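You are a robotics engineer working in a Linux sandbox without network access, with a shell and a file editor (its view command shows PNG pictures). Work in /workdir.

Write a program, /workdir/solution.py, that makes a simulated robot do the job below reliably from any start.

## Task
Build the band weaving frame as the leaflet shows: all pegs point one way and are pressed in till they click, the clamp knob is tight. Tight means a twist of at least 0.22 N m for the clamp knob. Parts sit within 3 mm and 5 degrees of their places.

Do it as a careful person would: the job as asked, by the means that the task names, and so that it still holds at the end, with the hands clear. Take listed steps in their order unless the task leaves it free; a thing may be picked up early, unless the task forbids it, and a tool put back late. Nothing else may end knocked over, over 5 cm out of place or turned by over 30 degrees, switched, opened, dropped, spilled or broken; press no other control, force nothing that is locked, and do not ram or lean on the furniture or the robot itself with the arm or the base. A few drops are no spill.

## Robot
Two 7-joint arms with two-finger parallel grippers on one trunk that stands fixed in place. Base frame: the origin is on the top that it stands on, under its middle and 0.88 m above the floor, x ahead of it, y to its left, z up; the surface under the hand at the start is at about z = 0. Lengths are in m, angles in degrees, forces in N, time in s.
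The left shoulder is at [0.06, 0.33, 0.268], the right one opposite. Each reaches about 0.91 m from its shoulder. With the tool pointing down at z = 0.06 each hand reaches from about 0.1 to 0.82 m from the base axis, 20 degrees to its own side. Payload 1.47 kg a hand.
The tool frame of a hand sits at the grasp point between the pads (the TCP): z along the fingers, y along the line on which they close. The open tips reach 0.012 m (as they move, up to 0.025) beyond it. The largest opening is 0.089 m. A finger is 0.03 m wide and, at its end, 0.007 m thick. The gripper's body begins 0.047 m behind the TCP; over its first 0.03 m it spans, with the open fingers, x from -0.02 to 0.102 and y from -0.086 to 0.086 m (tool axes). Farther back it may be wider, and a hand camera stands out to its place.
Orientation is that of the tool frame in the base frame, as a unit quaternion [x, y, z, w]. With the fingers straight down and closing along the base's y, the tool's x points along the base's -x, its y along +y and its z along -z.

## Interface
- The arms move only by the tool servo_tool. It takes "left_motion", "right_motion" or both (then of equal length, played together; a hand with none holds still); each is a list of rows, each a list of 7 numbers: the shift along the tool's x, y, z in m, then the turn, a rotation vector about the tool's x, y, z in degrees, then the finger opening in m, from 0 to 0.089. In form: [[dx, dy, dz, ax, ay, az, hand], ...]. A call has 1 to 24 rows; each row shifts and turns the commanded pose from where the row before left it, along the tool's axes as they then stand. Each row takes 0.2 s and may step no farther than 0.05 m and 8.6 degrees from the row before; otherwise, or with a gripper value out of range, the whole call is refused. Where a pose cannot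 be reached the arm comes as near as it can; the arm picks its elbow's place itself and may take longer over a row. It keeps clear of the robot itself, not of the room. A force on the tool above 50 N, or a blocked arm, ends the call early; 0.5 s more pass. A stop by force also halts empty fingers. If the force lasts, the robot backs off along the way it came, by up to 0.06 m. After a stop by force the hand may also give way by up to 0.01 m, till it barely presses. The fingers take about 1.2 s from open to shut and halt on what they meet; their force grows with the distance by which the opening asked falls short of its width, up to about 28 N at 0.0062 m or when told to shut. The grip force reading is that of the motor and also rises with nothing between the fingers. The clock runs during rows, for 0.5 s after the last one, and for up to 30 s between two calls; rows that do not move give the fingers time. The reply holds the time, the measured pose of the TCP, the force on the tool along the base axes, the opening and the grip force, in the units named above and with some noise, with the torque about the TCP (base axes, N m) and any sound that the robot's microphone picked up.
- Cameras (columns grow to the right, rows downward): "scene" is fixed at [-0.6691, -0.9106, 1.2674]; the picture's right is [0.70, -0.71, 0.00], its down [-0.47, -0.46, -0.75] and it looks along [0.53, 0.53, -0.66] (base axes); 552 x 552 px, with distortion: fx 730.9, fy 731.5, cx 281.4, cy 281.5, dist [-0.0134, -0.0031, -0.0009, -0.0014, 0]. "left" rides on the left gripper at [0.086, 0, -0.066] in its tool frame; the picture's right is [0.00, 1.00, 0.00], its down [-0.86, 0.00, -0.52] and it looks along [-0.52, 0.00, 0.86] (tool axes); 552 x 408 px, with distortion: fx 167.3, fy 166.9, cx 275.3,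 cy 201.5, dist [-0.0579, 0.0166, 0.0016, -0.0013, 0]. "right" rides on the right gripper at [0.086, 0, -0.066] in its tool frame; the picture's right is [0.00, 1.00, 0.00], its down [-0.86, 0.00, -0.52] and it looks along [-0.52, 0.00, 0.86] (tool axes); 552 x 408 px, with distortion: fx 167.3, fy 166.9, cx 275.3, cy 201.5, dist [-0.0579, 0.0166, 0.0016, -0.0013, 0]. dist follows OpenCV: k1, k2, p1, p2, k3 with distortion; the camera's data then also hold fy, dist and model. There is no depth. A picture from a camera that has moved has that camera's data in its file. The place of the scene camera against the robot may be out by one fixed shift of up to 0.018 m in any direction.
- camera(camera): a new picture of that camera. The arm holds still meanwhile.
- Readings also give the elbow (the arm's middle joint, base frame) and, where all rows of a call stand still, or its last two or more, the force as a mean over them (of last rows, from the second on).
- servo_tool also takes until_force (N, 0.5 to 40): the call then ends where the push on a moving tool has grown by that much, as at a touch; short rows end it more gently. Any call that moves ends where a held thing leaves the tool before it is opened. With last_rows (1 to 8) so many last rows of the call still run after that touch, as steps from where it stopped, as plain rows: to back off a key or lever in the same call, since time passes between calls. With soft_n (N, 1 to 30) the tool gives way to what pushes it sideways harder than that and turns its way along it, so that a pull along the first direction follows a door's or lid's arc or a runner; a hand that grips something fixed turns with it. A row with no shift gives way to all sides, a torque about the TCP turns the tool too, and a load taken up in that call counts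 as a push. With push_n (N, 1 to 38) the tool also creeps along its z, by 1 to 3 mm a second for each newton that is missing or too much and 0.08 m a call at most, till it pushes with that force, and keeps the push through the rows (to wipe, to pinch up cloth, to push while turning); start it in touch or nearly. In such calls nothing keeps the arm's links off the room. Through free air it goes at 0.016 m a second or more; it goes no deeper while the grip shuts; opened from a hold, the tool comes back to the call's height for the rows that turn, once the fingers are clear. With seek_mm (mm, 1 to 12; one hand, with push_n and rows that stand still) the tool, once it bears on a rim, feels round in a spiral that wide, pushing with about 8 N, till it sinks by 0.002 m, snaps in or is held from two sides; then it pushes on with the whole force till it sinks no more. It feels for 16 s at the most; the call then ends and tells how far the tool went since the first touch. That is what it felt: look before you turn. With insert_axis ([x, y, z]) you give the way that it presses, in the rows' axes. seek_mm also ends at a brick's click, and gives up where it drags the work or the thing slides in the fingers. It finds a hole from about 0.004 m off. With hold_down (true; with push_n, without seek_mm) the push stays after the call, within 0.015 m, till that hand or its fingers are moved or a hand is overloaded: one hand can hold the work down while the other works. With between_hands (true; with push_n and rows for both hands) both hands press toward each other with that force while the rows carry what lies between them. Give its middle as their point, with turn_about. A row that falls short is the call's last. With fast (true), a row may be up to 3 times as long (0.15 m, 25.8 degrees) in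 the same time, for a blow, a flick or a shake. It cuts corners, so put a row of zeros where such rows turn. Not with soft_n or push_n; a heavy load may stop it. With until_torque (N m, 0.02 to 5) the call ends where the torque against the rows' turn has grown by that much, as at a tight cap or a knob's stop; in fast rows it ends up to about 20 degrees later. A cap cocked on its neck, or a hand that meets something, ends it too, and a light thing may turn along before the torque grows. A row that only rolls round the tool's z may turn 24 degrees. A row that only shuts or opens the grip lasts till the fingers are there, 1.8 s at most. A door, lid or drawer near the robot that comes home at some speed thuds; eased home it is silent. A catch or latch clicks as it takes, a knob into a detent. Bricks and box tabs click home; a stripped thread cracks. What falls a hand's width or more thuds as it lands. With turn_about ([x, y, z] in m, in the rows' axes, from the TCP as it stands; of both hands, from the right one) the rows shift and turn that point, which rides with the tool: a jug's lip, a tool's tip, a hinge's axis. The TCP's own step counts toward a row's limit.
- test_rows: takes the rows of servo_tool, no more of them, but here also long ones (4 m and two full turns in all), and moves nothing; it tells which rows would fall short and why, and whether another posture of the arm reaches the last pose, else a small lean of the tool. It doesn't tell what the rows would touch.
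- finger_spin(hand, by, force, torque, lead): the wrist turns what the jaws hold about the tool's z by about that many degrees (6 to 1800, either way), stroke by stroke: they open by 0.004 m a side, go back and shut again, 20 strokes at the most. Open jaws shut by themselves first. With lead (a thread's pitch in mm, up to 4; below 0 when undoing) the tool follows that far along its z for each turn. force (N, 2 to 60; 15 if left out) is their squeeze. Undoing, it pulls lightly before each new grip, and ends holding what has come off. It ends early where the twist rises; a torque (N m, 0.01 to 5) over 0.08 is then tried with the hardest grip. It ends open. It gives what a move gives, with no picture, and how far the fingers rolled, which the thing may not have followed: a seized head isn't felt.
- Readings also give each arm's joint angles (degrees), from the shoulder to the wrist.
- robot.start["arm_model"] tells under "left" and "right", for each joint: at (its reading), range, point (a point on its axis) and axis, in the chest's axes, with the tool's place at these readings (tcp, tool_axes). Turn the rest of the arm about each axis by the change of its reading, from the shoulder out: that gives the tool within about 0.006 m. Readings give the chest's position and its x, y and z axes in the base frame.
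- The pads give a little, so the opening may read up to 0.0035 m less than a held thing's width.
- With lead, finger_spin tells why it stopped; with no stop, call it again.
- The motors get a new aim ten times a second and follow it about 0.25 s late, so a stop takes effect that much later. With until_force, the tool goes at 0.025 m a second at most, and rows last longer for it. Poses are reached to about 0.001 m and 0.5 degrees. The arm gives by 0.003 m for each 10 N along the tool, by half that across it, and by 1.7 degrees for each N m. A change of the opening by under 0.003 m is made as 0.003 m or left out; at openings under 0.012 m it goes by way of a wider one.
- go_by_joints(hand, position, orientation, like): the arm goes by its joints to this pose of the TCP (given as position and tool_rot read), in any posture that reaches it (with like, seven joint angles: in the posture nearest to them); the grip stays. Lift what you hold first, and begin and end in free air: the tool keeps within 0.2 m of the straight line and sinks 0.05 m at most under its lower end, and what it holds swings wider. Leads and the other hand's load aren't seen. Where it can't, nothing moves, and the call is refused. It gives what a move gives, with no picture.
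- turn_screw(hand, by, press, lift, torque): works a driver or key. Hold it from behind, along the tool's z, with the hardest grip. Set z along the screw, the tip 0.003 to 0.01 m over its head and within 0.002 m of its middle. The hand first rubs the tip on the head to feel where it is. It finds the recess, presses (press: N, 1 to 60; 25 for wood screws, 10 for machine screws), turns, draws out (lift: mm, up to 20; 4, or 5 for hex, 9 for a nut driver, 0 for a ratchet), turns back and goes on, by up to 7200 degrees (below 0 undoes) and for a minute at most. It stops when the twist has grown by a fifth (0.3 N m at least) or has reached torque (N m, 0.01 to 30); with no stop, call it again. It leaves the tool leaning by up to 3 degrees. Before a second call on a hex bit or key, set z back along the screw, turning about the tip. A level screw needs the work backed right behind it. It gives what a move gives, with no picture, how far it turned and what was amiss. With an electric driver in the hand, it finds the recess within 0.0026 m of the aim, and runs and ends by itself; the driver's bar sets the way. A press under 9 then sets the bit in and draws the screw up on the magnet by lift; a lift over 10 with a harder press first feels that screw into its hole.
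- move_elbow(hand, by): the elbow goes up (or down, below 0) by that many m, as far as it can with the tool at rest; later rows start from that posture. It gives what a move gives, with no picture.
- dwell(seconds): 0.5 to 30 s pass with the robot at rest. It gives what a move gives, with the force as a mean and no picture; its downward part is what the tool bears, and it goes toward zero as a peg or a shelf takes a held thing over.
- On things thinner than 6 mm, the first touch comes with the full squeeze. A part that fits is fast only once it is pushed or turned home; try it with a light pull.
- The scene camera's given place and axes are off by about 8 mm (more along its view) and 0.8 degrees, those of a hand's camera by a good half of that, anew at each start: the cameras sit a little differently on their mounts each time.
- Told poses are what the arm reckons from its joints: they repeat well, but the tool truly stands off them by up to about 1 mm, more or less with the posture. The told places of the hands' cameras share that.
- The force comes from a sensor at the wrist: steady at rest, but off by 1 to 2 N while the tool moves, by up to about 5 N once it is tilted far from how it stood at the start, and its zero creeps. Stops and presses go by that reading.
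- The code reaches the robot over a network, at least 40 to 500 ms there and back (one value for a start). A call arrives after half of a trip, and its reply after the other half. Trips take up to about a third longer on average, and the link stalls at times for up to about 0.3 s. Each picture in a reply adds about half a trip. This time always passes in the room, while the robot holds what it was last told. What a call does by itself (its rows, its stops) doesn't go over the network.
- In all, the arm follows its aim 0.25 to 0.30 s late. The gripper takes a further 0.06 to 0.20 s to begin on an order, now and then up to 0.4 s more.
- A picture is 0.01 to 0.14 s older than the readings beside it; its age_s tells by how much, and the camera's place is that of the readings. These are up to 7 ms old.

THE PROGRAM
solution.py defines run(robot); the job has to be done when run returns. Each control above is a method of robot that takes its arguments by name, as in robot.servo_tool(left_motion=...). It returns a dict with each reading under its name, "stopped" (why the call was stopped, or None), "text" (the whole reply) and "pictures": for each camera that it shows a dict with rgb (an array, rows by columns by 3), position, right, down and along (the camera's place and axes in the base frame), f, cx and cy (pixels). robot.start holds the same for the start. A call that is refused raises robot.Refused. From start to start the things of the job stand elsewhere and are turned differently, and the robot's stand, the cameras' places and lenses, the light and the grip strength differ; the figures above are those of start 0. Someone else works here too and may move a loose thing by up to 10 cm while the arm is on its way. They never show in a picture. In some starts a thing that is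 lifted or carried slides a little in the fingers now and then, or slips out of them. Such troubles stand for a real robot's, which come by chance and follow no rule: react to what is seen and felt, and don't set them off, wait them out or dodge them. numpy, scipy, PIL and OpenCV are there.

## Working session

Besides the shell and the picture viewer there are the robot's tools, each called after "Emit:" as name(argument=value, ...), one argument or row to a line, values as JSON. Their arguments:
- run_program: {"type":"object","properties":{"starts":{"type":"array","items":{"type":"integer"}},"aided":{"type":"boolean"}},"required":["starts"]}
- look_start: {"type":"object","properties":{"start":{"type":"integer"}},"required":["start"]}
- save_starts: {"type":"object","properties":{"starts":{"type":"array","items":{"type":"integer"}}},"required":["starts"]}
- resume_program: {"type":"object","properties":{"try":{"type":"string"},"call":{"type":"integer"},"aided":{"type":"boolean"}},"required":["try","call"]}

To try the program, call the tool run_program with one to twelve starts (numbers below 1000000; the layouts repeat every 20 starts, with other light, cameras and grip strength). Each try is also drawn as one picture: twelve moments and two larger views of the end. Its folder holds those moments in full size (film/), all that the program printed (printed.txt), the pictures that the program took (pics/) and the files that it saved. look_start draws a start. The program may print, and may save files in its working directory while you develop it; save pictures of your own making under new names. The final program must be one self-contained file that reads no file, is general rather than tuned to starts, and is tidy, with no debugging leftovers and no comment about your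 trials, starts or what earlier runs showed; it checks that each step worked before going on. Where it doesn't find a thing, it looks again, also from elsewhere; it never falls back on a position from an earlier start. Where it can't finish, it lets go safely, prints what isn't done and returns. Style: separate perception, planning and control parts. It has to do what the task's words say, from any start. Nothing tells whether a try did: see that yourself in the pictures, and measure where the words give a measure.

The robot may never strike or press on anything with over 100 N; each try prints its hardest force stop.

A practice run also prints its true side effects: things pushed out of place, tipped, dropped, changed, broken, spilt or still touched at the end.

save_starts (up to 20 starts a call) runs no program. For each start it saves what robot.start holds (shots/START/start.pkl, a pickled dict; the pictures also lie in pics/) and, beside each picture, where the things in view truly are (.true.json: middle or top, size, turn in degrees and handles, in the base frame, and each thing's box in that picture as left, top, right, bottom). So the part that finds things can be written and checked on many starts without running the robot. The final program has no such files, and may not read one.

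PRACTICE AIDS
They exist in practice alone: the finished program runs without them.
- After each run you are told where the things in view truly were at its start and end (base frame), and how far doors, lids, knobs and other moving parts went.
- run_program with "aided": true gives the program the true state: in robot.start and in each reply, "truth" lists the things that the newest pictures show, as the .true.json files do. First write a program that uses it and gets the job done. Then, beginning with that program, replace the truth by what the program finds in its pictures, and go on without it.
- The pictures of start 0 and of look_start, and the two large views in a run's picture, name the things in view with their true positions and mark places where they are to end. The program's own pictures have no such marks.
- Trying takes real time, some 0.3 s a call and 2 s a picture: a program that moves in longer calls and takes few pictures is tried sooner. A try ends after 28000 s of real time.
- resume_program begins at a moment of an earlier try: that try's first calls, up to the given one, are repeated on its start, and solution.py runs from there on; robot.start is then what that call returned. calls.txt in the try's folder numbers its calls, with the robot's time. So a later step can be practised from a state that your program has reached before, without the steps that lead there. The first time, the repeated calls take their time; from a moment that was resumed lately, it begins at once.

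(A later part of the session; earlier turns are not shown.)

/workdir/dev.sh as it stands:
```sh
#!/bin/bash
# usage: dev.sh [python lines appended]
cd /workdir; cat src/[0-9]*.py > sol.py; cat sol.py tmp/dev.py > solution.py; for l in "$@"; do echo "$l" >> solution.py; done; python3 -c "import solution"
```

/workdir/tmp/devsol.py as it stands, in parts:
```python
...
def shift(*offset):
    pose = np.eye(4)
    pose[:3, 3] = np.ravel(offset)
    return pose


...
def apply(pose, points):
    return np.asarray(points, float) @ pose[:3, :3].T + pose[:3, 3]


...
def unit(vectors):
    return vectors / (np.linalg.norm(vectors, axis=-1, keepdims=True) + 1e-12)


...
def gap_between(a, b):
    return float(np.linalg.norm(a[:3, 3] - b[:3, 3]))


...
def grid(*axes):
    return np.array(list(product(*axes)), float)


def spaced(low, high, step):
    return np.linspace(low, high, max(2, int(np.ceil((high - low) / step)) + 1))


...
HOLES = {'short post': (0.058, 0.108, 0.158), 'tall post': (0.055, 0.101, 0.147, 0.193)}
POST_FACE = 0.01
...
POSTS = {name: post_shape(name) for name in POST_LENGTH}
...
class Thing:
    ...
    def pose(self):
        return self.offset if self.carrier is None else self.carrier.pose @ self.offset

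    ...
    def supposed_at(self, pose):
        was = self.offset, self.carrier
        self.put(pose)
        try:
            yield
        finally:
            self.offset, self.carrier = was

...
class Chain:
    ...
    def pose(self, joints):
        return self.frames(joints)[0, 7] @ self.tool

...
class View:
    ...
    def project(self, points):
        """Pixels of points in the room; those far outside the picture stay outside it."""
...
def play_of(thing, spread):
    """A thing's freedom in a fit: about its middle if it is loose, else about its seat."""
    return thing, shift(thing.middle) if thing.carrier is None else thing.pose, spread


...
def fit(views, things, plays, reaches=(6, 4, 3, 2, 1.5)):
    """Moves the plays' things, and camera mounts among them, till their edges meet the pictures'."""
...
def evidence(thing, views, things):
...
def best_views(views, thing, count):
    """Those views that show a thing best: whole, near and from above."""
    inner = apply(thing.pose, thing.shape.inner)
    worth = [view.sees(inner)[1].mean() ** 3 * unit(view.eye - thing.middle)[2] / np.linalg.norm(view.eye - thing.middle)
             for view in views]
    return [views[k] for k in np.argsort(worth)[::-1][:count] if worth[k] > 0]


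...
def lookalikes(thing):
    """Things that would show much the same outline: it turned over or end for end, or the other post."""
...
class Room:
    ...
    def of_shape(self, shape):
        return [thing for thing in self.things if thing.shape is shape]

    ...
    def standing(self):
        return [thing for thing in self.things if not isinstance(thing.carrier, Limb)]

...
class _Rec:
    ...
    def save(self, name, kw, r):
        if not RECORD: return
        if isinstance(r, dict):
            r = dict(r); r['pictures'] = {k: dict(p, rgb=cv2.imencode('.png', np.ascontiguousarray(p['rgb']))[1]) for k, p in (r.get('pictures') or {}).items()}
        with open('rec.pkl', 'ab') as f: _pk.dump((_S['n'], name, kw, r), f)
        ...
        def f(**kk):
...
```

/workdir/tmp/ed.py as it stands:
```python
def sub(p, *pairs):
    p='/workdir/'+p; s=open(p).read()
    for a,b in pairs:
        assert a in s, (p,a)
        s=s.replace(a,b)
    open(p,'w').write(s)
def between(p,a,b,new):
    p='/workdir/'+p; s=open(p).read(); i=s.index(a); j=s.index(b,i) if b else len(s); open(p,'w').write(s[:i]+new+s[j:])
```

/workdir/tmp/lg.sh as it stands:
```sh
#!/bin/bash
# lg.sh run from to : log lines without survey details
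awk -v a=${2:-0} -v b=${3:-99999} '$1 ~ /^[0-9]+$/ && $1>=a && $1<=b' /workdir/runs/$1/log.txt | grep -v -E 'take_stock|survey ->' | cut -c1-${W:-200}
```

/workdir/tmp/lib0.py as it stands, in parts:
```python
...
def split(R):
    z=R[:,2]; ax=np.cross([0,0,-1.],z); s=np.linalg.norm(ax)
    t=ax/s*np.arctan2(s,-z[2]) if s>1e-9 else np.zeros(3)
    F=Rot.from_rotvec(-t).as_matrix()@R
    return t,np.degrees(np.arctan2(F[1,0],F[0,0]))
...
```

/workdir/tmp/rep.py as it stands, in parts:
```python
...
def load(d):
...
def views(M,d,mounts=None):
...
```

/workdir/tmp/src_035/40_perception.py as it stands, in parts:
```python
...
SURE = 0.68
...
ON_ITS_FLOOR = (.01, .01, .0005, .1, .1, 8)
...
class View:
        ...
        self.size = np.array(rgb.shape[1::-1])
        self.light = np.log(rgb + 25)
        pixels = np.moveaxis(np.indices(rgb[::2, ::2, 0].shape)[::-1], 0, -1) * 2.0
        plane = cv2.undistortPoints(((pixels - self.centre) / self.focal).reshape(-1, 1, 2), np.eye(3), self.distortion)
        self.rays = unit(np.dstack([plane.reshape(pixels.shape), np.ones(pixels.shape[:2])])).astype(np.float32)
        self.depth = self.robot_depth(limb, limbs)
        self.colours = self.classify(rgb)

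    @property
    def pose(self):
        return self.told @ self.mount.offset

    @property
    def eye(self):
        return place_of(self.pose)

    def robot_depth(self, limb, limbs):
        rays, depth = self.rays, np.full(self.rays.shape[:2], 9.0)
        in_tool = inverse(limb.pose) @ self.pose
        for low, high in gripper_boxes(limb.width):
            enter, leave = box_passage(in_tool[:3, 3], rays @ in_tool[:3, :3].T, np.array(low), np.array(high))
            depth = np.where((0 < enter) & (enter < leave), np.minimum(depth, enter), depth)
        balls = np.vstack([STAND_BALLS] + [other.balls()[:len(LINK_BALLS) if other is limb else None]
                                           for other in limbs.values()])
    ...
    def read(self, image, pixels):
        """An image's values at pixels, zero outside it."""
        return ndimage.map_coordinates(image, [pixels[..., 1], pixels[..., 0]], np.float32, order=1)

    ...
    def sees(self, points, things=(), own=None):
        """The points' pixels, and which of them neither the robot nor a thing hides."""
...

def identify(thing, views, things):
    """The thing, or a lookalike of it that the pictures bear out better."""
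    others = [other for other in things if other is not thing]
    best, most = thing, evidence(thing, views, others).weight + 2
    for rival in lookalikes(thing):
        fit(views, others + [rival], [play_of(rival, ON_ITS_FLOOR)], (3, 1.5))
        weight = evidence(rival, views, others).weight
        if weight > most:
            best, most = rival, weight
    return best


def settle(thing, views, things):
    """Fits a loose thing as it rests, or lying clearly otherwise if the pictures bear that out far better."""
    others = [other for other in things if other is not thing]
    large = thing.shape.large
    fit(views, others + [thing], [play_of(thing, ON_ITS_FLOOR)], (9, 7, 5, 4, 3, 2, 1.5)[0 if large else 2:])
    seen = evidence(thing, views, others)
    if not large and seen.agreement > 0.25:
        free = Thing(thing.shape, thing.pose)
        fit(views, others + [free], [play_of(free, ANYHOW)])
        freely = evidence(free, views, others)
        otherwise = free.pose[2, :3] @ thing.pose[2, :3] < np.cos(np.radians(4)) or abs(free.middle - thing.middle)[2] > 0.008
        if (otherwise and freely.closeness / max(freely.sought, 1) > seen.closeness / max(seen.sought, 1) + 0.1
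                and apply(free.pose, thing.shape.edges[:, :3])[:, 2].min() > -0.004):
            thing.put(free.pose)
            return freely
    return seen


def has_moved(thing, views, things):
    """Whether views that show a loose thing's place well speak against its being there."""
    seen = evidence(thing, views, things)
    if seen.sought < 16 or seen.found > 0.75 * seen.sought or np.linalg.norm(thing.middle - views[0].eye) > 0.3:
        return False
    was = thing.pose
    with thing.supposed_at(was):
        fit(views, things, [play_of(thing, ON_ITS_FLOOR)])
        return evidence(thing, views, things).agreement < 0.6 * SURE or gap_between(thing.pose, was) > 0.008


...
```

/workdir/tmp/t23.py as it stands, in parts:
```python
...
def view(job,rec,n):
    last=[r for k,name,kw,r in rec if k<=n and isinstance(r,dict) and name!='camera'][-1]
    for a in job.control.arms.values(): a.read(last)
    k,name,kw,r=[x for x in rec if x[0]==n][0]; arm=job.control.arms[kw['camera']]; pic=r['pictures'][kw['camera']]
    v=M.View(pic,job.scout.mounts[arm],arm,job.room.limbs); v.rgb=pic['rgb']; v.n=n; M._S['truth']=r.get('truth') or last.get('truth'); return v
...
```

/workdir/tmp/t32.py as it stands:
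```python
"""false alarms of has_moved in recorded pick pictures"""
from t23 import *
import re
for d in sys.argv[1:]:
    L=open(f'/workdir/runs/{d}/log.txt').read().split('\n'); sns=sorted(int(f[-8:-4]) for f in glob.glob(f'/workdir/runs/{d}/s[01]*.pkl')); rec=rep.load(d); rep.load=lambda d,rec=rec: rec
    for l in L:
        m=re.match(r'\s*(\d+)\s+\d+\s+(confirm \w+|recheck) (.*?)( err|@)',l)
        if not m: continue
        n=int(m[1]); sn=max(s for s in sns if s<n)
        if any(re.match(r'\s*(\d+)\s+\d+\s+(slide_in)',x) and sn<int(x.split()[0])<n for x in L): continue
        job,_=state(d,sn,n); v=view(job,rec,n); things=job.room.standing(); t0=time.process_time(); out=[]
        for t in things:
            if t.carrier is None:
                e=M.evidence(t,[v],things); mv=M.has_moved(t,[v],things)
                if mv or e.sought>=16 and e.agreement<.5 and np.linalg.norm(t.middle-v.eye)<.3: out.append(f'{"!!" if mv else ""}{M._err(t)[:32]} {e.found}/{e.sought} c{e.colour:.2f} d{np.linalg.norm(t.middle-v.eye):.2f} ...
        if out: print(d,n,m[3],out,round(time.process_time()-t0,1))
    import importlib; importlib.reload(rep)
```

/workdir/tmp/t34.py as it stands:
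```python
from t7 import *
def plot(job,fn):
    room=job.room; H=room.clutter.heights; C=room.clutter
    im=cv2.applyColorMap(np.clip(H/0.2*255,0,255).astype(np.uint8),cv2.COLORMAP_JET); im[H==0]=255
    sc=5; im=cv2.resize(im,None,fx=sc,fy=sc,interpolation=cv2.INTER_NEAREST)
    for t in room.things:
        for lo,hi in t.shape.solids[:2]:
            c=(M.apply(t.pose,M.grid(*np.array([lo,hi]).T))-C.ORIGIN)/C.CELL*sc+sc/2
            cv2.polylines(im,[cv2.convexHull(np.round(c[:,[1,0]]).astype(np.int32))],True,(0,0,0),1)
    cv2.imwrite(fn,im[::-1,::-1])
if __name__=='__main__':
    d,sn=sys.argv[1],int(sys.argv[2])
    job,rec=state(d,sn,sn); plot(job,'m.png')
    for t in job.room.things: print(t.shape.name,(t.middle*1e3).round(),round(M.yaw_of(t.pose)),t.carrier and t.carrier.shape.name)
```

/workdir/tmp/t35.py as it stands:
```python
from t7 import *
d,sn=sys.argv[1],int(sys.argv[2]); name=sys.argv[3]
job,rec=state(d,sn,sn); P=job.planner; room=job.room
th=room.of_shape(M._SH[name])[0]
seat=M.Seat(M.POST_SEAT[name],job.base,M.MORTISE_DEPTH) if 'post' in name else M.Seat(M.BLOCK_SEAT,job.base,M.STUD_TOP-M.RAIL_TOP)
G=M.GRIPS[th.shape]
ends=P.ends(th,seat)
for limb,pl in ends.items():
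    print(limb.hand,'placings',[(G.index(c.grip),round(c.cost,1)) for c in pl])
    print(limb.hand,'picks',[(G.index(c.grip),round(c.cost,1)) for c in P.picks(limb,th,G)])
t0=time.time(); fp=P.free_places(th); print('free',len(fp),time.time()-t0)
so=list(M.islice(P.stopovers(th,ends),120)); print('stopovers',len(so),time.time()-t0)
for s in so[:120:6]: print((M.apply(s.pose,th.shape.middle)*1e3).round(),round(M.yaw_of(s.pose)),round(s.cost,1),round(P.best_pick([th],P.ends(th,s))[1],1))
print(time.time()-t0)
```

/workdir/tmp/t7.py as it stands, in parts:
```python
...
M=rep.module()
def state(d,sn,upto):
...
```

```bash
cd /workdir/tmp && cat t23.py | head -20; cat > t37.py <<'EOF'
from t7 import *
from t23 import view
job,rec=state('035_start59',84,84); room=job.room
ns=[n for n,name,kw,r in rec if name=='camera' and n<=84]
vs=[view(job,rec,n) for n in ns]
for v,n in zip(vs,ns): v.n=n
th=room.of_shape(M.POSTS['tall post'])[0]
near=M.best_views(vs,th,3); print([v.n for v in near])
others=[t for t in room.things if t is not th]
print('as is',M.evidence(th,near,others),M.evidence(th,near,others).weight)
for r in M.lookalikes(th):
    M.fit(near,others+[r],[M.play_of(r,M.ON_ITS_FLOOR)],(3,1.5)); e=M.evidence(r,near,others)
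    print(r.shape.name,r.pose[2,:3].round(1),r.pose[:2,2].round(1),e,round(e.weight,1))
ims=[]
for v in near:
    pic=[r for n,name,kw,r in rec if n==v.n][0]['pictures']; pic=list(pic.values())[0]['rgb']
    c=v.project(th.middle).astype(int); x0,y0=np.clip(c-100,0,(552-200,408-200))
    ims.append(cv2.resize(np.ascontiguousarray(pic[y0:y0+200,x0:x0+200,::-1]),None,fx=2,fy=2,interpolation=cv2.INTER_CUBIC))
cv2.imwrite('m.jpg',np.hstack(ims))
EOF
python3 t37.py
```

```text
from t7 import *
def view(job,rec,n):
    last=[r for k,name,kw,r in rec if k<=n and isinstance(r,dict) and name!='camera'][-1]
    for a in job.control.arms.values(): a.read(last)
    k,name,kw,r=[x for x in rec if x[0]==n][0]; arm=job.control.arms[kw['camera']]; pic=r['pictures'][kw['camera']]
    v=M.View(pic,job.scout.mounts[arm],arm,job.room.limbs); v.rgb=pic['rgb']; v.n=n; M._S['truth']=r.get('truth') or last.get('truth'); return v
if __name__=='__main__':
    job,rec=state('030_start1',121,151); v=view(job,rec,151); base=job.base; post=job.room.of_shape(M.POSTS['short post'])[0]; post.put(base.pose@M.POST_SEAT['short post'],base)
    print(M._err(base),M.evidence(base,[v],job.room.things))
    try: job.scout.refit(base,[v],[M.play_of(post,M.ON_ITS_SEAT)])
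    except M.Trouble as e: print(e)
    print(M._err(base),M.evidence(base,[v],job.room.things),M._err(post),M.evidence(post,[v],job.room.things)); M._draw('t',job.room,v)
[84, 82, 8]
as is Evidence(sought=166, found=166, closeness=145.22182676840924, colour=0.9723449349403381) 121.00215620199575
short post [0. 1. 0.] [-1.  -0.1] Evidence(sought=166, found=153, closeness=136.47887079706834, colour=0.9730847477912903) 104.1
short post [0. 1. 0.] [-1.  -0.1] Evidence(sought=166, found=151, closeness=133.35122646667972, colour=0.9725542068481445) 97.9
short post [ 0. -1. -0.] [1.  0.1] Evidence(sought=256, found=198, closeness=163.54558958183065, colour=0.9730775952339172) 69.2
short post [ 0. -1. -0.] [1.  0.1] Evidence(sought=256, found=183, closeness=158.69715187886158, colour=0.9725510478019714) 59.7
short post [-0.  1. -0.] [1.  0.1] Evidence(sought=166, found=153, closeness=136.47907400534422, colour=0.9730848073959351) 104.1
short post [-0.  1. -0.] [1.  0.1] Evidence(sought=166, found=151, closeness=133.35115204835782, colour=0.9725542068481445) 97.9
short post [-0. -1.  0.] [-1.  -0.1] Evidence(sought=256, found=192, closeness=165.67395083275235, colour=0.9730696082115173) 73.3
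short post [-0. -1.  0.] [-1.  -0.1] Evidence(sought=256, found=151, closeness=133.35115204835796, colour=0.9725542068481445) 10.4
tall post [0. 1. 0.] [-1.  -0.1] Evidence(sought=166, found=166, closeness=148.5329136236221, colour=0.9723438620567322) 127.4
tall post [ 0. -1. -0.] [1.  0.1] Evidence(sought=286, found=255, closeness=198.46991732017827, colour=0.9724111557006836) 107.9
tall post [-0.  1. -0.] [1.  0.1] Evidence(sought=166, found=166, closeness=148.53290359613493, colour=0.9723437428474426) 127.4
tall post [-0. -1.  0.] [-1.  -0.1] Evidence(sought=286, found=174, closeness=153.9002922870601, colour=0.9723272323608398) 21.2
```

View /workdir/tmp/m.jpg

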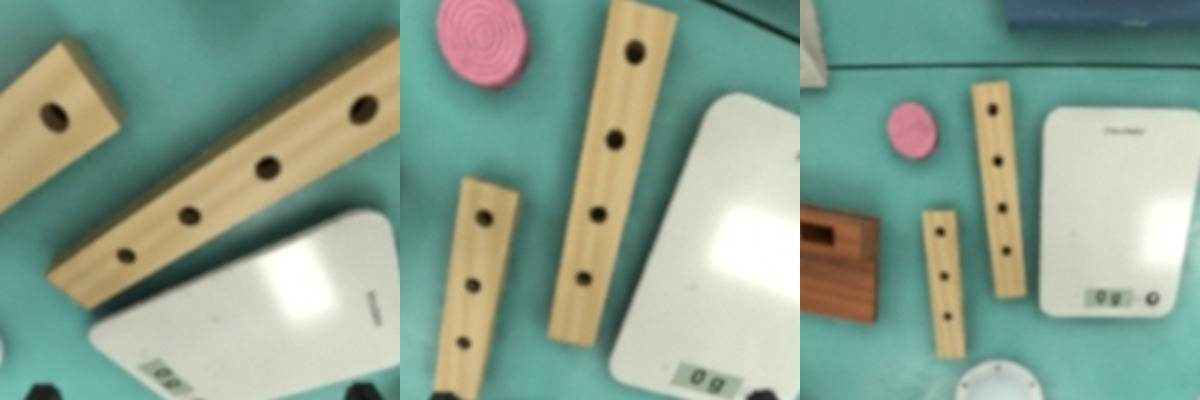

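```bash
cd /workdir/tmp && grep -n "STEP the tension" ../runs/035_start58/log.txt | head -2; sn=$(grep "STEP the tension" ../runs/035_start58/log.txt | head -1 | awk '{print $1}'); python3 t34.py 035_start58 $sn | grep -v peg; python3 t35.py 035_start58 $sn "tension block" | sed 's/np.float64//g' | head -6; W=220 ./lg.sh 035_start40 266 282 | cut -c1-220; W=220 ./lg.sh 035_start54 505 517 | cut -c1-220;  W=220 ./lg.sh 035_start40 806 817 | cut -c1-220
```

```text
394: 686   1336 === STEP the tension block
417: 728   1435 === STEP the tension block
base [312.  90.  53.] 90 None
leaflet [510. 145. 133.] -90 None
tray [280. 404.  13.] -90 None
tall post [273. 206. 137.] 90 base
short post [271.  70. 120.] 89 base
tension block [326. 284.  28.] 81 None
clamp knob [210. 300.  19.] -90 None
washer [210. 370.  19.] -90 None
left placings [(15, (0.0)), (5, (0.0)), (0, (0.0)), (10, (0.0)), (12, (0.0)), (16, (0.0)), (2, (0.0)), (6, (0.0)), (14, (0.0)), (18, (0.0)), (4, (0.0)), (8, (0.0)), (17, (0.0)), (7, (0.0)), (11, (0.0)), (1, (0.0)), (13, (0.0)), (19, (0.0)), (3, (0.0)), (9, (0.0))]
left picks []
right placings [(15, (0.0)), (5, (0.0)), (0, (0.0)), (10, (0.0)), (16, (0.0)), (12, (0.0)), (6, (0.0)), (2, (0.0)), (14, (0.0)), (4, (0.0)), (18, (0.0)), (8, (0.0)), (17, (0.0)), (7, (0.0)), (1, (0.0)), (11, (0.0)), (13, (0.0)), (19, (0.0)), (3, (0.0)), (9, (0.0))]
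right picks []
free 790 0.5607175827026367
stopovers 120 64.84933352470398
 273    518 recheck dark peg err[-0.7 -0.4  1. ] yaw -90.0/-90.0 tilt 90 ev59/62,0.98
 275    521 recheck dark peg err[-2.   0.3 -5.2] yaw -89.5/-90.0 tilt 90 ev54/59,0.98
 280    530 feel -> left left[ 0.  -0.4 -5.4] F[-0.8  0.5  2.7] [0.0s]
 280    530 TROUBLE the hand meets something on its way to the dark peg
 281    532 feel -> left left[ 0.1  1.1 -0.1] F[0.3 0.1 0.3] [0.0s]
 281    532 survey 
 511    884 === STEP peg 2 of the tall post
 511    884 first_pick -> g1 left c1.05 at[269 429  37] z[0.11, -0.2, -0.97] q[-35 -21   4 175  31  30 125]  [2.9s]
 514    891 recheck warp peg err[-0.5  0.1  0.1] yaw -87.4/-87.0 tilt 90 ev49/50,0.71
 516    894 recheck warp peg err[-0.5  0.1  0.1] yaw -87.4/-87.0 tilt 90 ev46/48,0.48
 516    894 TROUBLE the warp peg is not where it was
 516    894 survey 
 806   1459   feel -> left left[ 0.  -0.  -2.8] F[2.5 0.4 3.5] [0.0s]
 806   1459 slide_in -> out 0.8 F[2.5 0.4 3.5] [0.0s]
 808   1466 feel -> left left[1.  0.3 1.8] F[-0.3  0.5  0.3] [0.0s]
 809   1466 in_place -> True tension block err[-0.4 -0.4  0.3] yaw 94.4/95.0 tilt 0 ev73/73,0.97 [0.4s]
 809   1466 === STEP the washer
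 809   1466 first_pick -> g1 left c0.10 at[211 168  38] z[-0.21, 0.15, -0.97] q[ 44 -13   1 166   4  42   6]  [5.1s]
 816   1484 recheck washer err[-0.3 -0.   0.1] yaw -95.6/-90.0 tilt 0 ev28/29,0.99
 816   1484 TROUBLE the clamp knob is not where it was
 816   1484 survey 
```

View /workdir/tmp/m.png

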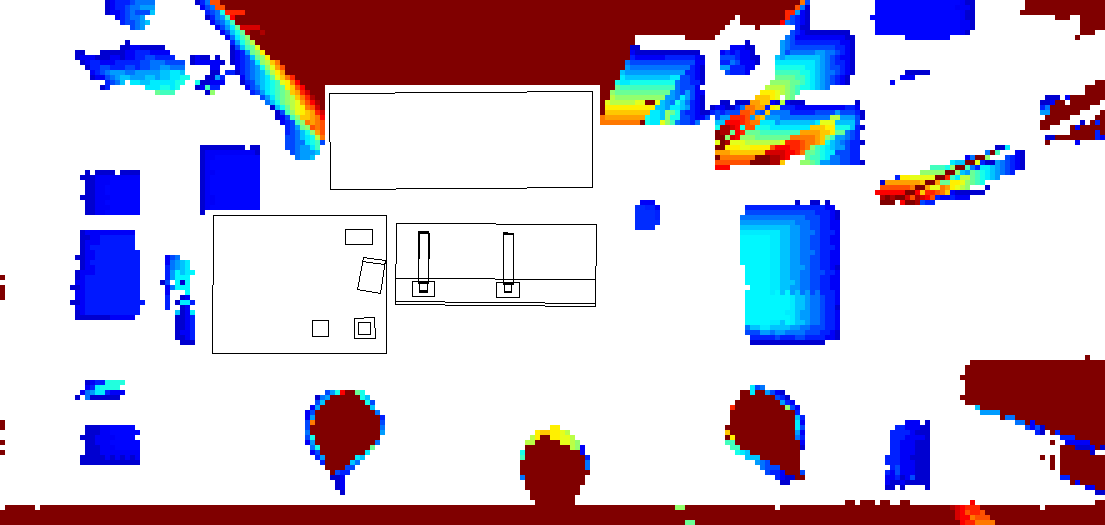

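```bash
cd /workdir/tmp && cat ed.py && cat > e1.py <<'EOF'
from ed import *
P='/workdir/src/40_perception.py'
between(P,'def identify(thing, views, things):','def settle(thing','''def belying_spots(post, views, things):
    """How many spots down the middle of a post's wide faces show wood for a hole, or a hole for wood."""
    heights = spaced(0.008, post.shape.high[2] - 0.008, 0.004)
    from_hole = abs(heights[:, None] - HOLES[post.shape.name]).min(1)
    count = 0.0
    for view, (side, apart) in product(views, ((-1, from_hole), (1, np.inf))):
        if side * unit(view.eye - post.middle) @ post.pose[:3, 1] > 0.4:
            pixels, seen = view.sees(apply(post.pose, grid([0], [side * POST_FACE], heights)), things)
            light = view.read(view.light[..., 0], pixels)
            dark = light < np.median(light[seen]) - 0.45 if seen.any() else seen
            count += (seen & np.where(dark, apart > 0.009, apart < 0.003)).sum()
    return count


def identify(thing, views, things):
    """The thing, or a lookalike of it that the pictures bear out better."""
    others = [other for other in things if other is not thing]
    best, most = thing, -np.inf
    for rival in [thing] + lookalikes(thing):
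        if rival is not thing:
            fit(views, others + [rival], [play_of(rival, ON_ITS_FLOOR)], (3, 1.5))
        weight = evidence(rival, views, others).weight
        if rival.shape in POSTS.values():
            weight -= 3 * belying_spots(rival, views, others)
        if weight > most + 2:
            best, most = rival, weight
    return best


''')
sub(P,("""    seen = evidence(thing, views, things)
    if seen.sought < 16 or seen.found > 0.75 * seen.sought or np.linalg.norm(thing.middle - views[0].eye) > 0.3:
        return False
    was = thing.pose
    with thing.supposed_at(was):
        fit(views, things, [play_of(thing, ON_ITS_FLOOR)])
        return evidence(thing, views, things).agreement < 0.6 * SURE or gap_between(thing.pose, was) > 0.008
""","""    seen = evidence(thing, views, things)
    if seen.sought < 16 or seen.share > 0.75 or np.linalg.norm(thing.middle - views[0].eye) > 0.3:
        return False
    was = thing.pose
    with thing.supposed_at(was):
        fit(views, things, [play_of(thing, ON_ITS_FLOOR)])
        return evidence(thing, views, things).agreement < 0.6 * SURE or gap_between(thing.pose, was) > 0.008
"""),
("""    @property
    def agreement(self):
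        return self.found / max(self.sought, 8) * min(1.0, 0.2 + self.colour)
""","""    @property
    def share(self):
        return self.found / max(self.sought, 8)

    @property
    def agreement(self):
        return self.share * min(1.0, 0.2 + self.colour)
"""))
EOF
python3 e1.py && cd .. && ./dev.sh && cd tmp && sed -i "s/print(r.shape.name,r.pose\[2,:3\].round(1),r.pose\[:2,2\].round(1),e,round(e.weight,1))/print(r.shape.name,r.pose[2,:3].round(1),r.pose[:2,2].round(1),e.found,e.sought,round(e.weight,1),M.belying_spots(r,near,others))/" t37.py && python3 t37.py && cat t32.py
```

```text
def sub(p, *pairs):
    p='/workdir/'+p; s=open(p).read()
    for a,b in pairs:
        assert a in s, (p,a)
        s=s.replace(a,b)
    open(p,'w').write(s)
def between(p,a,b,new):
    p='/workdir/'+p; s=open(p).read(); i=s.index(a); j=s.index(b,i) if b else len(s); open(p,'w').write(s[:i]+new+s[j:])Traceback (most recent call last):
  File "/workdir/tmp/e1.py", line 3, in <module>
    between(P,'def identify(thing, views, things):','def settle(thing','''def belying_spots(post, views, things):
    ~~~~~~~^^^^^^^^^^^^^^^^^^^^^^^^^^^^^^^^^^^^^^^^^^^^^^^^^^^^^^^^^^^^^^^^^^^^^^^^^^^^^^^^^^^^^^^^^^^^^^^^^^^^^^
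        """How many spots down the middle of a post's wide faces show wood for a hole, or a hole for wood."""
        ^^^^^^^^^^^^^^^^^^^^^^^^^^^^^^^^^^^^^^^^^^^^^^^^^^^^^^^^^^^^^^^^^^^^^^^^^^^^^^^^^^^^^^^^^^^^^^^^^^^^^
    ...<26 lines>...
    
    
    ''')
    ^^^^
  File "/workdir/tmp/ed.py", line 8, in between
    p='/workdir/'+p; s=open(p).read(); i=s.index(a); j=s.index(b,i) if b else len(s); open(p,'w').write(s[:i]+new+s[j:])
                       ~~~~^^^
FileNotFoundError: [Errno 2] No such file or directory: '/workdir//workdir/src/40_perception.py'
```

```bash
cd /workdir/tmp && sed -i "s#P='/workdir/src/#P='src/#" e1.py && python3 e1.py && cd .. && ./dev.sh && cd tmp && sed -i "s/print(r.shape.name,r.pose\[2,:3\].round(1),r.pose\[:2,2\].round(1),e,round(e.weight,1))/print(r.shape.name,r.pose[2,:3].round(1),r.pose[:2,2].round(1),e.found,e.sought,round(e.weight,1),M.belying_spots(r,near,others))/" t37.py && python3 t37.py && cat t32.py
```

```text
[84, 82, 8]
as is Evidence(sought=166, found=166, closeness=145.22182676840924, colour=0.9723449349403381) 121.00215620199575
short post [0. 1. 0.] [-1.  -0.1] 153 166 104.1 29.0
short post [0. 1. 0.] [-1.  -0.1] 151 166 97.9 22.0
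short post [ 0. -1. -0.] [1.  0.1] 198 256 69.2 17.0
short post [ 0. -1. -0.] [1.  0.1] 183 256 59.7 20.0
short post [-0.  1. -0.] [1.  0.1] 153 166 104.1 29.0
short post [-0.  1. -0.] [1.  0.1] 151 166 97.9 22.0
short post [-0. -1.  0.] [-1.  -0.1] 192 256 73.3 24.0
short post [-0. -1.  0.] [-1.  -0.1] 151 256 10.4 37.0
tall post [0. 1. 0.] [-1.  -0.1] 166 166 127.4 32.0
tall post [ 0. -1. -0.] [1.  0.1] 255 286 107.9 0.0
tall post [-0.  1. -0.] [1.  0.1] 166 166 127.4 32.0
tall post [-0. -1.  0.] [-1.  -0.1] 174 286 21.2 44.0
"""false alarms of has_moved in recorded pick pictures"""
from t23 import *
import re
for d in sys.argv[1:]:
    L=open(f'/workdir/runs/{d}/log.txt').read().split('\n'); sns=sorted(int(f[-8:-4]) for f in glob.glob(f'/workdir/runs/{d}/s[01]*.pkl')); rec=rep.load(d); rep.load=lambda d,rec=rec: rec
    for l in L:
        m=re.match(r'\s*(\d+)\s+\d+\s+(confirm \w+|recheck) (.*?)( err|@)',l)
        if not m: continue
        n=int(m[1]); sn=max(s for s in sns if s<n)
        if any(re.match(r'\s*(\d+)\s+\d+\s+(slide_in)',x) and sn<int(x.split()[0])<n for x in L): continue
        job,_=state(d,sn,n); v=view(job,rec,n); things=job.room.standing(); t0=time.process_time(); out=[]
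        for t in things:
            if t.carrier is None:
                e=M.evidence(t,[v],things); mv=M.has_moved(t,[v],things)
                if mv or e.sought>=16 and e.agreement<.5 and np.linalg.norm(t.middle-v.eye)<.3: out.append(f'{"!!" if mv else ""}{M._err(t)[:32]} {e.found}/{e.sought} c{e.colour:.2f} d{np.linalg.norm(t.middle-v.eye):.2f}')
        if out: print(d,n,m[3],out,round(time.process_time()-t0,1))
    import importlib; importlib.reload(rep)
```

```bash
cd /workdir/tmp && (python3 t32.py 035_start40 035_start49 035_start57 035_start59 035_start53 | cut -c1-330 > o1.txt &  python3 t32.py 035_start41 035_start51 035_start54 035_start55 035_start58 | cut -c1-330 > o2.txt; wait); cat o1.txt o2.txt | grep '!!'; echo; cat o1.txt o2.txt | grep -v '!!' | head -30; W=220 ./lg.sh 035_start57 418 426 | cut -c1-200; grep -A17 "survey -> " ../runs/035_start57/log.txt | grep -E "block"
```

```text
035_start40 816 washer ['base err[-0.6  1.  -0.2] yaw 94. 6/17 c0.98 d0.25', '!!clamp knob err[ 0.2 -3.2  0.6] y 15/34 c0.33 d0.16'] 0.1
035_start49 95 base ['!!leaflet@[511 -52 132] 6/19 c0.96 d0.21'] 0.1
035_start57 425 warp peg ['!!tension block err[0.5 0.1 0.6] y 14/21 c0.00 d0.23', 'warp peg err[ 0.5 -0.4  0.9] yaw 10/30 c0.96 d0.10'] 0.1
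035_start59 92 base ['!!leaflet@[510  48 133] 11/18 c0.96 d0.19'] 0.0
035_start59 476 warp peg ['tray err[-1.  -0.6 -0.6] yaw -89 9/20 c0.71 d0.12', '!!dark peg err[-0.1 -0.3  0.8] yaw 9/31 c0.09 d0.13', 'warp peg err[ 0.2 -0.3  0.4] yaw 4/31 c0.94 d0.11', 'warp peg err[ 0.3 -0.3  0.7] yaw 2/25 c0.93 d0.17'] 0.2
035_start59 693 warp peg ['!!tray err[-0.8 -0.6 -0.7] yaw -89 10/26 c0.70 d0.17', 'warp peg err[ 0.5 -0.3  0.3] yaw 23/50 c0.94 d0.17'] 0.1
035_start53 113 short post ['!!base err[ 0.4 -0.2 -0.3] yaw 99. 9/21 c0.23 d0.28'] 0.0

035_start40 341 dark peg ['dark peg err[-1.5  1.5 -5.2] yaw 21/57 c0.96 d0.15'] 0.1
035_start40 512 warp peg ['warp peg err[ 0.1 -0.2  0.8] yaw 14/29 c0.95 d0.11'] 0.1
035_start40 575 warp peg ['warp peg err[ 0.1 -0.2  0.8] yaw 19/32 c0.61 d0.14'] 0.1
035_start40 637 warp peg ['tension block err[-0.3 -0.6  0.6 12/34 c0.97 d0.16'] 0.1
035_start40 782 tension block ['tension block err[ 0.7 -2.6  0.6 23/68 c0.98 d0.17', 'washer err[ 0.1 -2.9  0.1] yaw - 11/28 c0.93 d0.19'] 0.1
035_start40 784 tension block ['tension block err[ 0.7 -2.6  0.6 21/70 c0.96 d0.14', 'washer err[ 0.1 -2.9  0.1] yaw - 8/23 c0.87 d0.15'] 0.2
035_start49 252 warp peg ['warp peg err[0.8 0.5 1.4] yaw -9 16/34 c0.92 d0.14', 'warp peg err[0.6 0.2 1.7] yaw -8 15/34 c0.97 d0.14'] 0.1
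035_start49 254 warp peg ['warp peg err[0.8 0.5 1.4] yaw -9 14/30 c0.89 d0.11', 'warp peg err[0.6 0.2 1.7] yaw -8 13/30 c0.96 d0.11'] 0.1
035_start49 515 warp peg ['warp peg err[ 0.8 -0.5  1.4] yaw 9/34 c0.98 d0.14', 'warp peg err[ 0.6 -0.8  1.7] yaw 9/35 c0.96 d0.16'] 0.1
035_start49 517 warp peg ['warp peg err[ 0.8 -0.5  1.4] yaw 7/30 c0.97 d0.10', 'warp peg err[ 0.6 -0.8  1.7] yaw 4/30 c0.95 d0.13'] 0.1
035_start49 580 warp peg ['tray err[ 1.2 -1.6  0.6] yaw -89 2/26 c0.94 d0.18', 'warp peg err[ 0.8 -1.5  1.4] yaw 9/32 c0.91 d0.16', 'warp peg err[ 0.6 -1.8  1.7] yaw 7/33 c0.97 d0.13'] 0.1
035_start49 582 warp peg ['tray err[ 1.2 -1.6  0.6] yaw -89 10/24 c0.80 d0.16', 'warp peg err[ 0.8 -1.5  1.4] yaw 7/23 c0.85 d0.13', 'warp peg err[ 0.6 -1.8  1.7] yaw 5/30 c0.96 d0.09'] 0.1
035_start49 748 warp peg ['tray err[ 1.2 -1.6  0.6] yaw -89 12/25 c0.72 d0.18'] 0.1
035_start49 835 tension block ['tension block err[ 1.5 -2.5  1.  35/75 c0.98 d0.19', 'clamp knob err[ 1.8 -2.8  0.5] y 8/31 c0.65 d0.20', 'washer err[ 1.3 -3.  -0.2] yaw - 9/29 c0.99 d0.21'] 0.2
035_start49 837 tension block ['tray err[ 2.2 -3.6  0.6] yaw -89 16/33 c0.78 d0.18', 'tension block err[ 1.5 -2.5  1.  34/74 c0.92 d0.15', 'clamp knob err[ 1.8 -2.8  0.5] y 5/21 c0.52 d0.16', 'washer err[ 1.3 -3.  -0.2] yaw - 6/18 c0.99 d0.17'] 0.2
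035_start49 869 washer ['clamp knob err[ 1.8 -2.8  0.5] y 14/34 c0.87 d0.16'] 0.1
035_start49 871 washer ['clamp knob err[ 1.8 -2.8  0.5] y 11/34 c0.79 d0.12'] 0.1
035_start57 423 warp peg ['warp peg err[ 0.8 -0.8  1.5] yaw 16/36 c0.96 d0.17'] 0.1
035_start59 190 short post ['base err[-0.9 -0.5 -0.4] yaw 100 26/52 c0.80 d0.29'] 0.0
035_start59 474 warp peg ['tray err[-1.  -0.6 -0.6] yaw -89 10/22 c0.86 d0.16', 'dark peg err[-0.1 -0.3  0.8] yaw 21/34 c0.38 d0.17', 'warp peg err[ 0.3 -0.3  0.7] yaw 12/33 c0.90 d0.20'] 0.2
035_start59 826 warp peg ['warp peg err[ 0.7 -1.2  0.6] yaw 14/45 c0.77 d0.16'] 0.2
035_start59 961 warp peg ['tray@[269 312  12] 11/25 c0.75 d0.18'] 0.1
035_start59 1136 washer ['tray err[-0.6 -2.6 -0.6] yaw -89 15/27 c0.54 d0.13'] 0.0
035_start53 169 short post ['base err[-0.3 -0.8 -0.4] yaw 99. 21/45 c0.49 d0.24'] 0.0
035_start53 171 short post ['base err[-0.3 -0.8 -0.4] yaw 99. 5/23 c0.98 d0.23'] 0.0
035_start41 191 warp peg ['warp peg err[ 0.3 -0.4  0.5] yaw 15/32 c0.94 d0.20'] 0.1
035_start41 193 warp peg ['dark peg err[ 0.2 -0.7  0.5] yaw 12/30 c0.98 d0.14', 'warp peg err[ 0.3 -0.4  0.5] yaw 7/17 c0.94 d0.17', 'warp peg err[-0.1 -0.1  0.5] yaw 22/48 c0.92 d0.17'] 0.2
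035_start41 406 warp peg ['warp peg err[ 0.3 -0.4  0.5] yaw 11/33 c0.88 d0.15'] 0.1
035_start41 481 warp peg ['warp peg err[ 0.3 -0.4  0.5] yaw 14/31 c0.97 d0.10', 'warp peg err[-0.1 -0.4  0.6] yaw 12/20 c0.52 d0.13'] 0.1
035_start51 327 warp peg ['warp peg err[-0.3 -0.1  0.7] yaw 15/33 c0.97 d0.13'] 0.1
 423    809 recheck warp peg err[0.7 0.9 0.6] yaw -90.1/-90.0 tilt 90 ev49/51,0.96
 425    812 recheck warp peg err[0.8 0.5 0.4] yaw -90.2/-90.0 tilt 90 ev48/50,0.75
 425    812 TROUBLE the tension block is not where it was
 425    812 survey 
                tension block err[0.5 0.1 0.6] yaw 37.4/38.0 tilt 10
                tension block err[0.6 0.4 0.5] yaw 37.5/38.0 tilt 10
```

```bash
cd /workdir/tmp && cat > t38.py <<'EOF'
"""has_moved features: true places against displaced ones"""
from t23 import *
import re
rows=[]; rng=np.random.default_rng(0)
for d in sys.argv[2:]:
    L=open(f'/workdir/runs/{d}/log.txt').read().split('\n'); sns=sorted(int(f[-8:-4]) for f in glob.glob(f'/workdir/runs/{d}/s[01]*.pkl')); rec=rep.load(d); rep.load=lambda d,rec=rec: rec
    for l in L:
        m=re.match(r'\s*(\d+)\s+\d+\s+(confirm \w+|recheck) (.*?)( err|@)',l)
        if not m: continue
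        n=int(m[1]); sn=max(s for s in sns if s<n)
        if any(re.match(r'\s*(\d+)\s+\d+\s+(slide_in)',x) and sn<int(x.split()[0])<n for x in L): continue
        job,_=state(d,sn,n); v=view(job,rec,n); things=job.room.standing()
        for t in things:
            if t.carrier is None and t.shape is not M.LEAFLET:
              for moved in (0,1):
                a=rng.uniform(0,6.3); was=M.shift(moved*rng.uniform(.02,.1)*np.array([np.cos(a),np.sin(a),0]))@t.pose
                with t.supposed_at(was):
                    e=M.evidence(t,[v],things); dist=np.linalg.norm(t.middle-v.eye)
                    if e.sought<16 or dist>.3: continue
                    M.fit([v],things,[M.play_of(t,M.ON_ITS_FLOOR)]); f=M.evidence(t,[v],things)
                    rows.append((moved,t.shape.large,dist,e.sought,e.share,e.colour,f.sought,f.share,f.colour,M.gap_between(t.pose,was)))
    import importlib; importlib.reload(rep)
np.save(sys.argv[1],np.array(rows,float))
EOF
(python3 t38.py r1.npy 035_start40 035_start49 035_start57 035_start59 035_start53 &  python3 t38.py r2.npy 035_start41 035_start51 035_start54 035_start55 035_start58; wait); python3 - <<'EOF'
import numpy as np
np.set_printoptions(precision=2,suppress=True,linewidth=150)
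R=np.vstack([np.load('/workdir/tmp/r1.npy'),np.load('/workdir/tmp/r2.npy')]); mv,large,dist,s0,sh0,c0,s1,sh1,c1,gap=R.T; mv=mv>0
ag=sh1*np.minimum(1,.2+c1)
def rep(n,al): print(n,'false',al[~mv].sum(),'of',(~mv).sum(),'hits small %.2f large %.2f'%(al[mv&(large==0)].mean(),al[mv&(large>0)].mean()))
old=(sh0<=.75)&((ag<.408)|(gap>.008)); rep('old',old); print(R[old&~mv])
rep('a',(sh0<=.75)&(s0>=24)&((ag<.3)|(gap>.008)))
rep('b',(sh0<=.6)&(s0>=24)&((sh1<.55)|(gap>.008)))
rep('c',(sh0<=.6)&(s0>=24)&((sh1<.65)&(c1<.6)|(gap>.008)))
rep('d',(sh0<=.6)&(s0>=24)&(ag<.25))
rep('e',(sh0<=.75)&(s0>=24)&(ag<.3))
EOF
```

```text
old false 5 of 1338 hits small 0.96 large 0.93
[[ 0.    0.    0.16 34.    0.44  0.33 34.    1.    0.12  0.  ]
 [ 0.    0.    0.23 21.    0.67  0.   19.    0.89  0.    0.  ]
 [ 0.    0.    0.13 31.    0.29  0.09 31.    0.97  0.16  0.  ]
 [ 0.    1.    0.17 26.    0.38  0.7  28.    0.39  0.7   0.  ]
 [ 0.    1.    0.28 21.    0.43  0.23 21.    0.62  0.35  0.  ]]
a false 0 of 1338 hits small 0.87 large 0.71
b false 1 of 1338 hits small 0.85 large 0.79
c false 0 of 1338 hits small 0.86 large 0.70
d false 0 of 1338 hits small 0.84 large 0.59
e false 0 of 1338 hits small 0.87 large 0.67
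```

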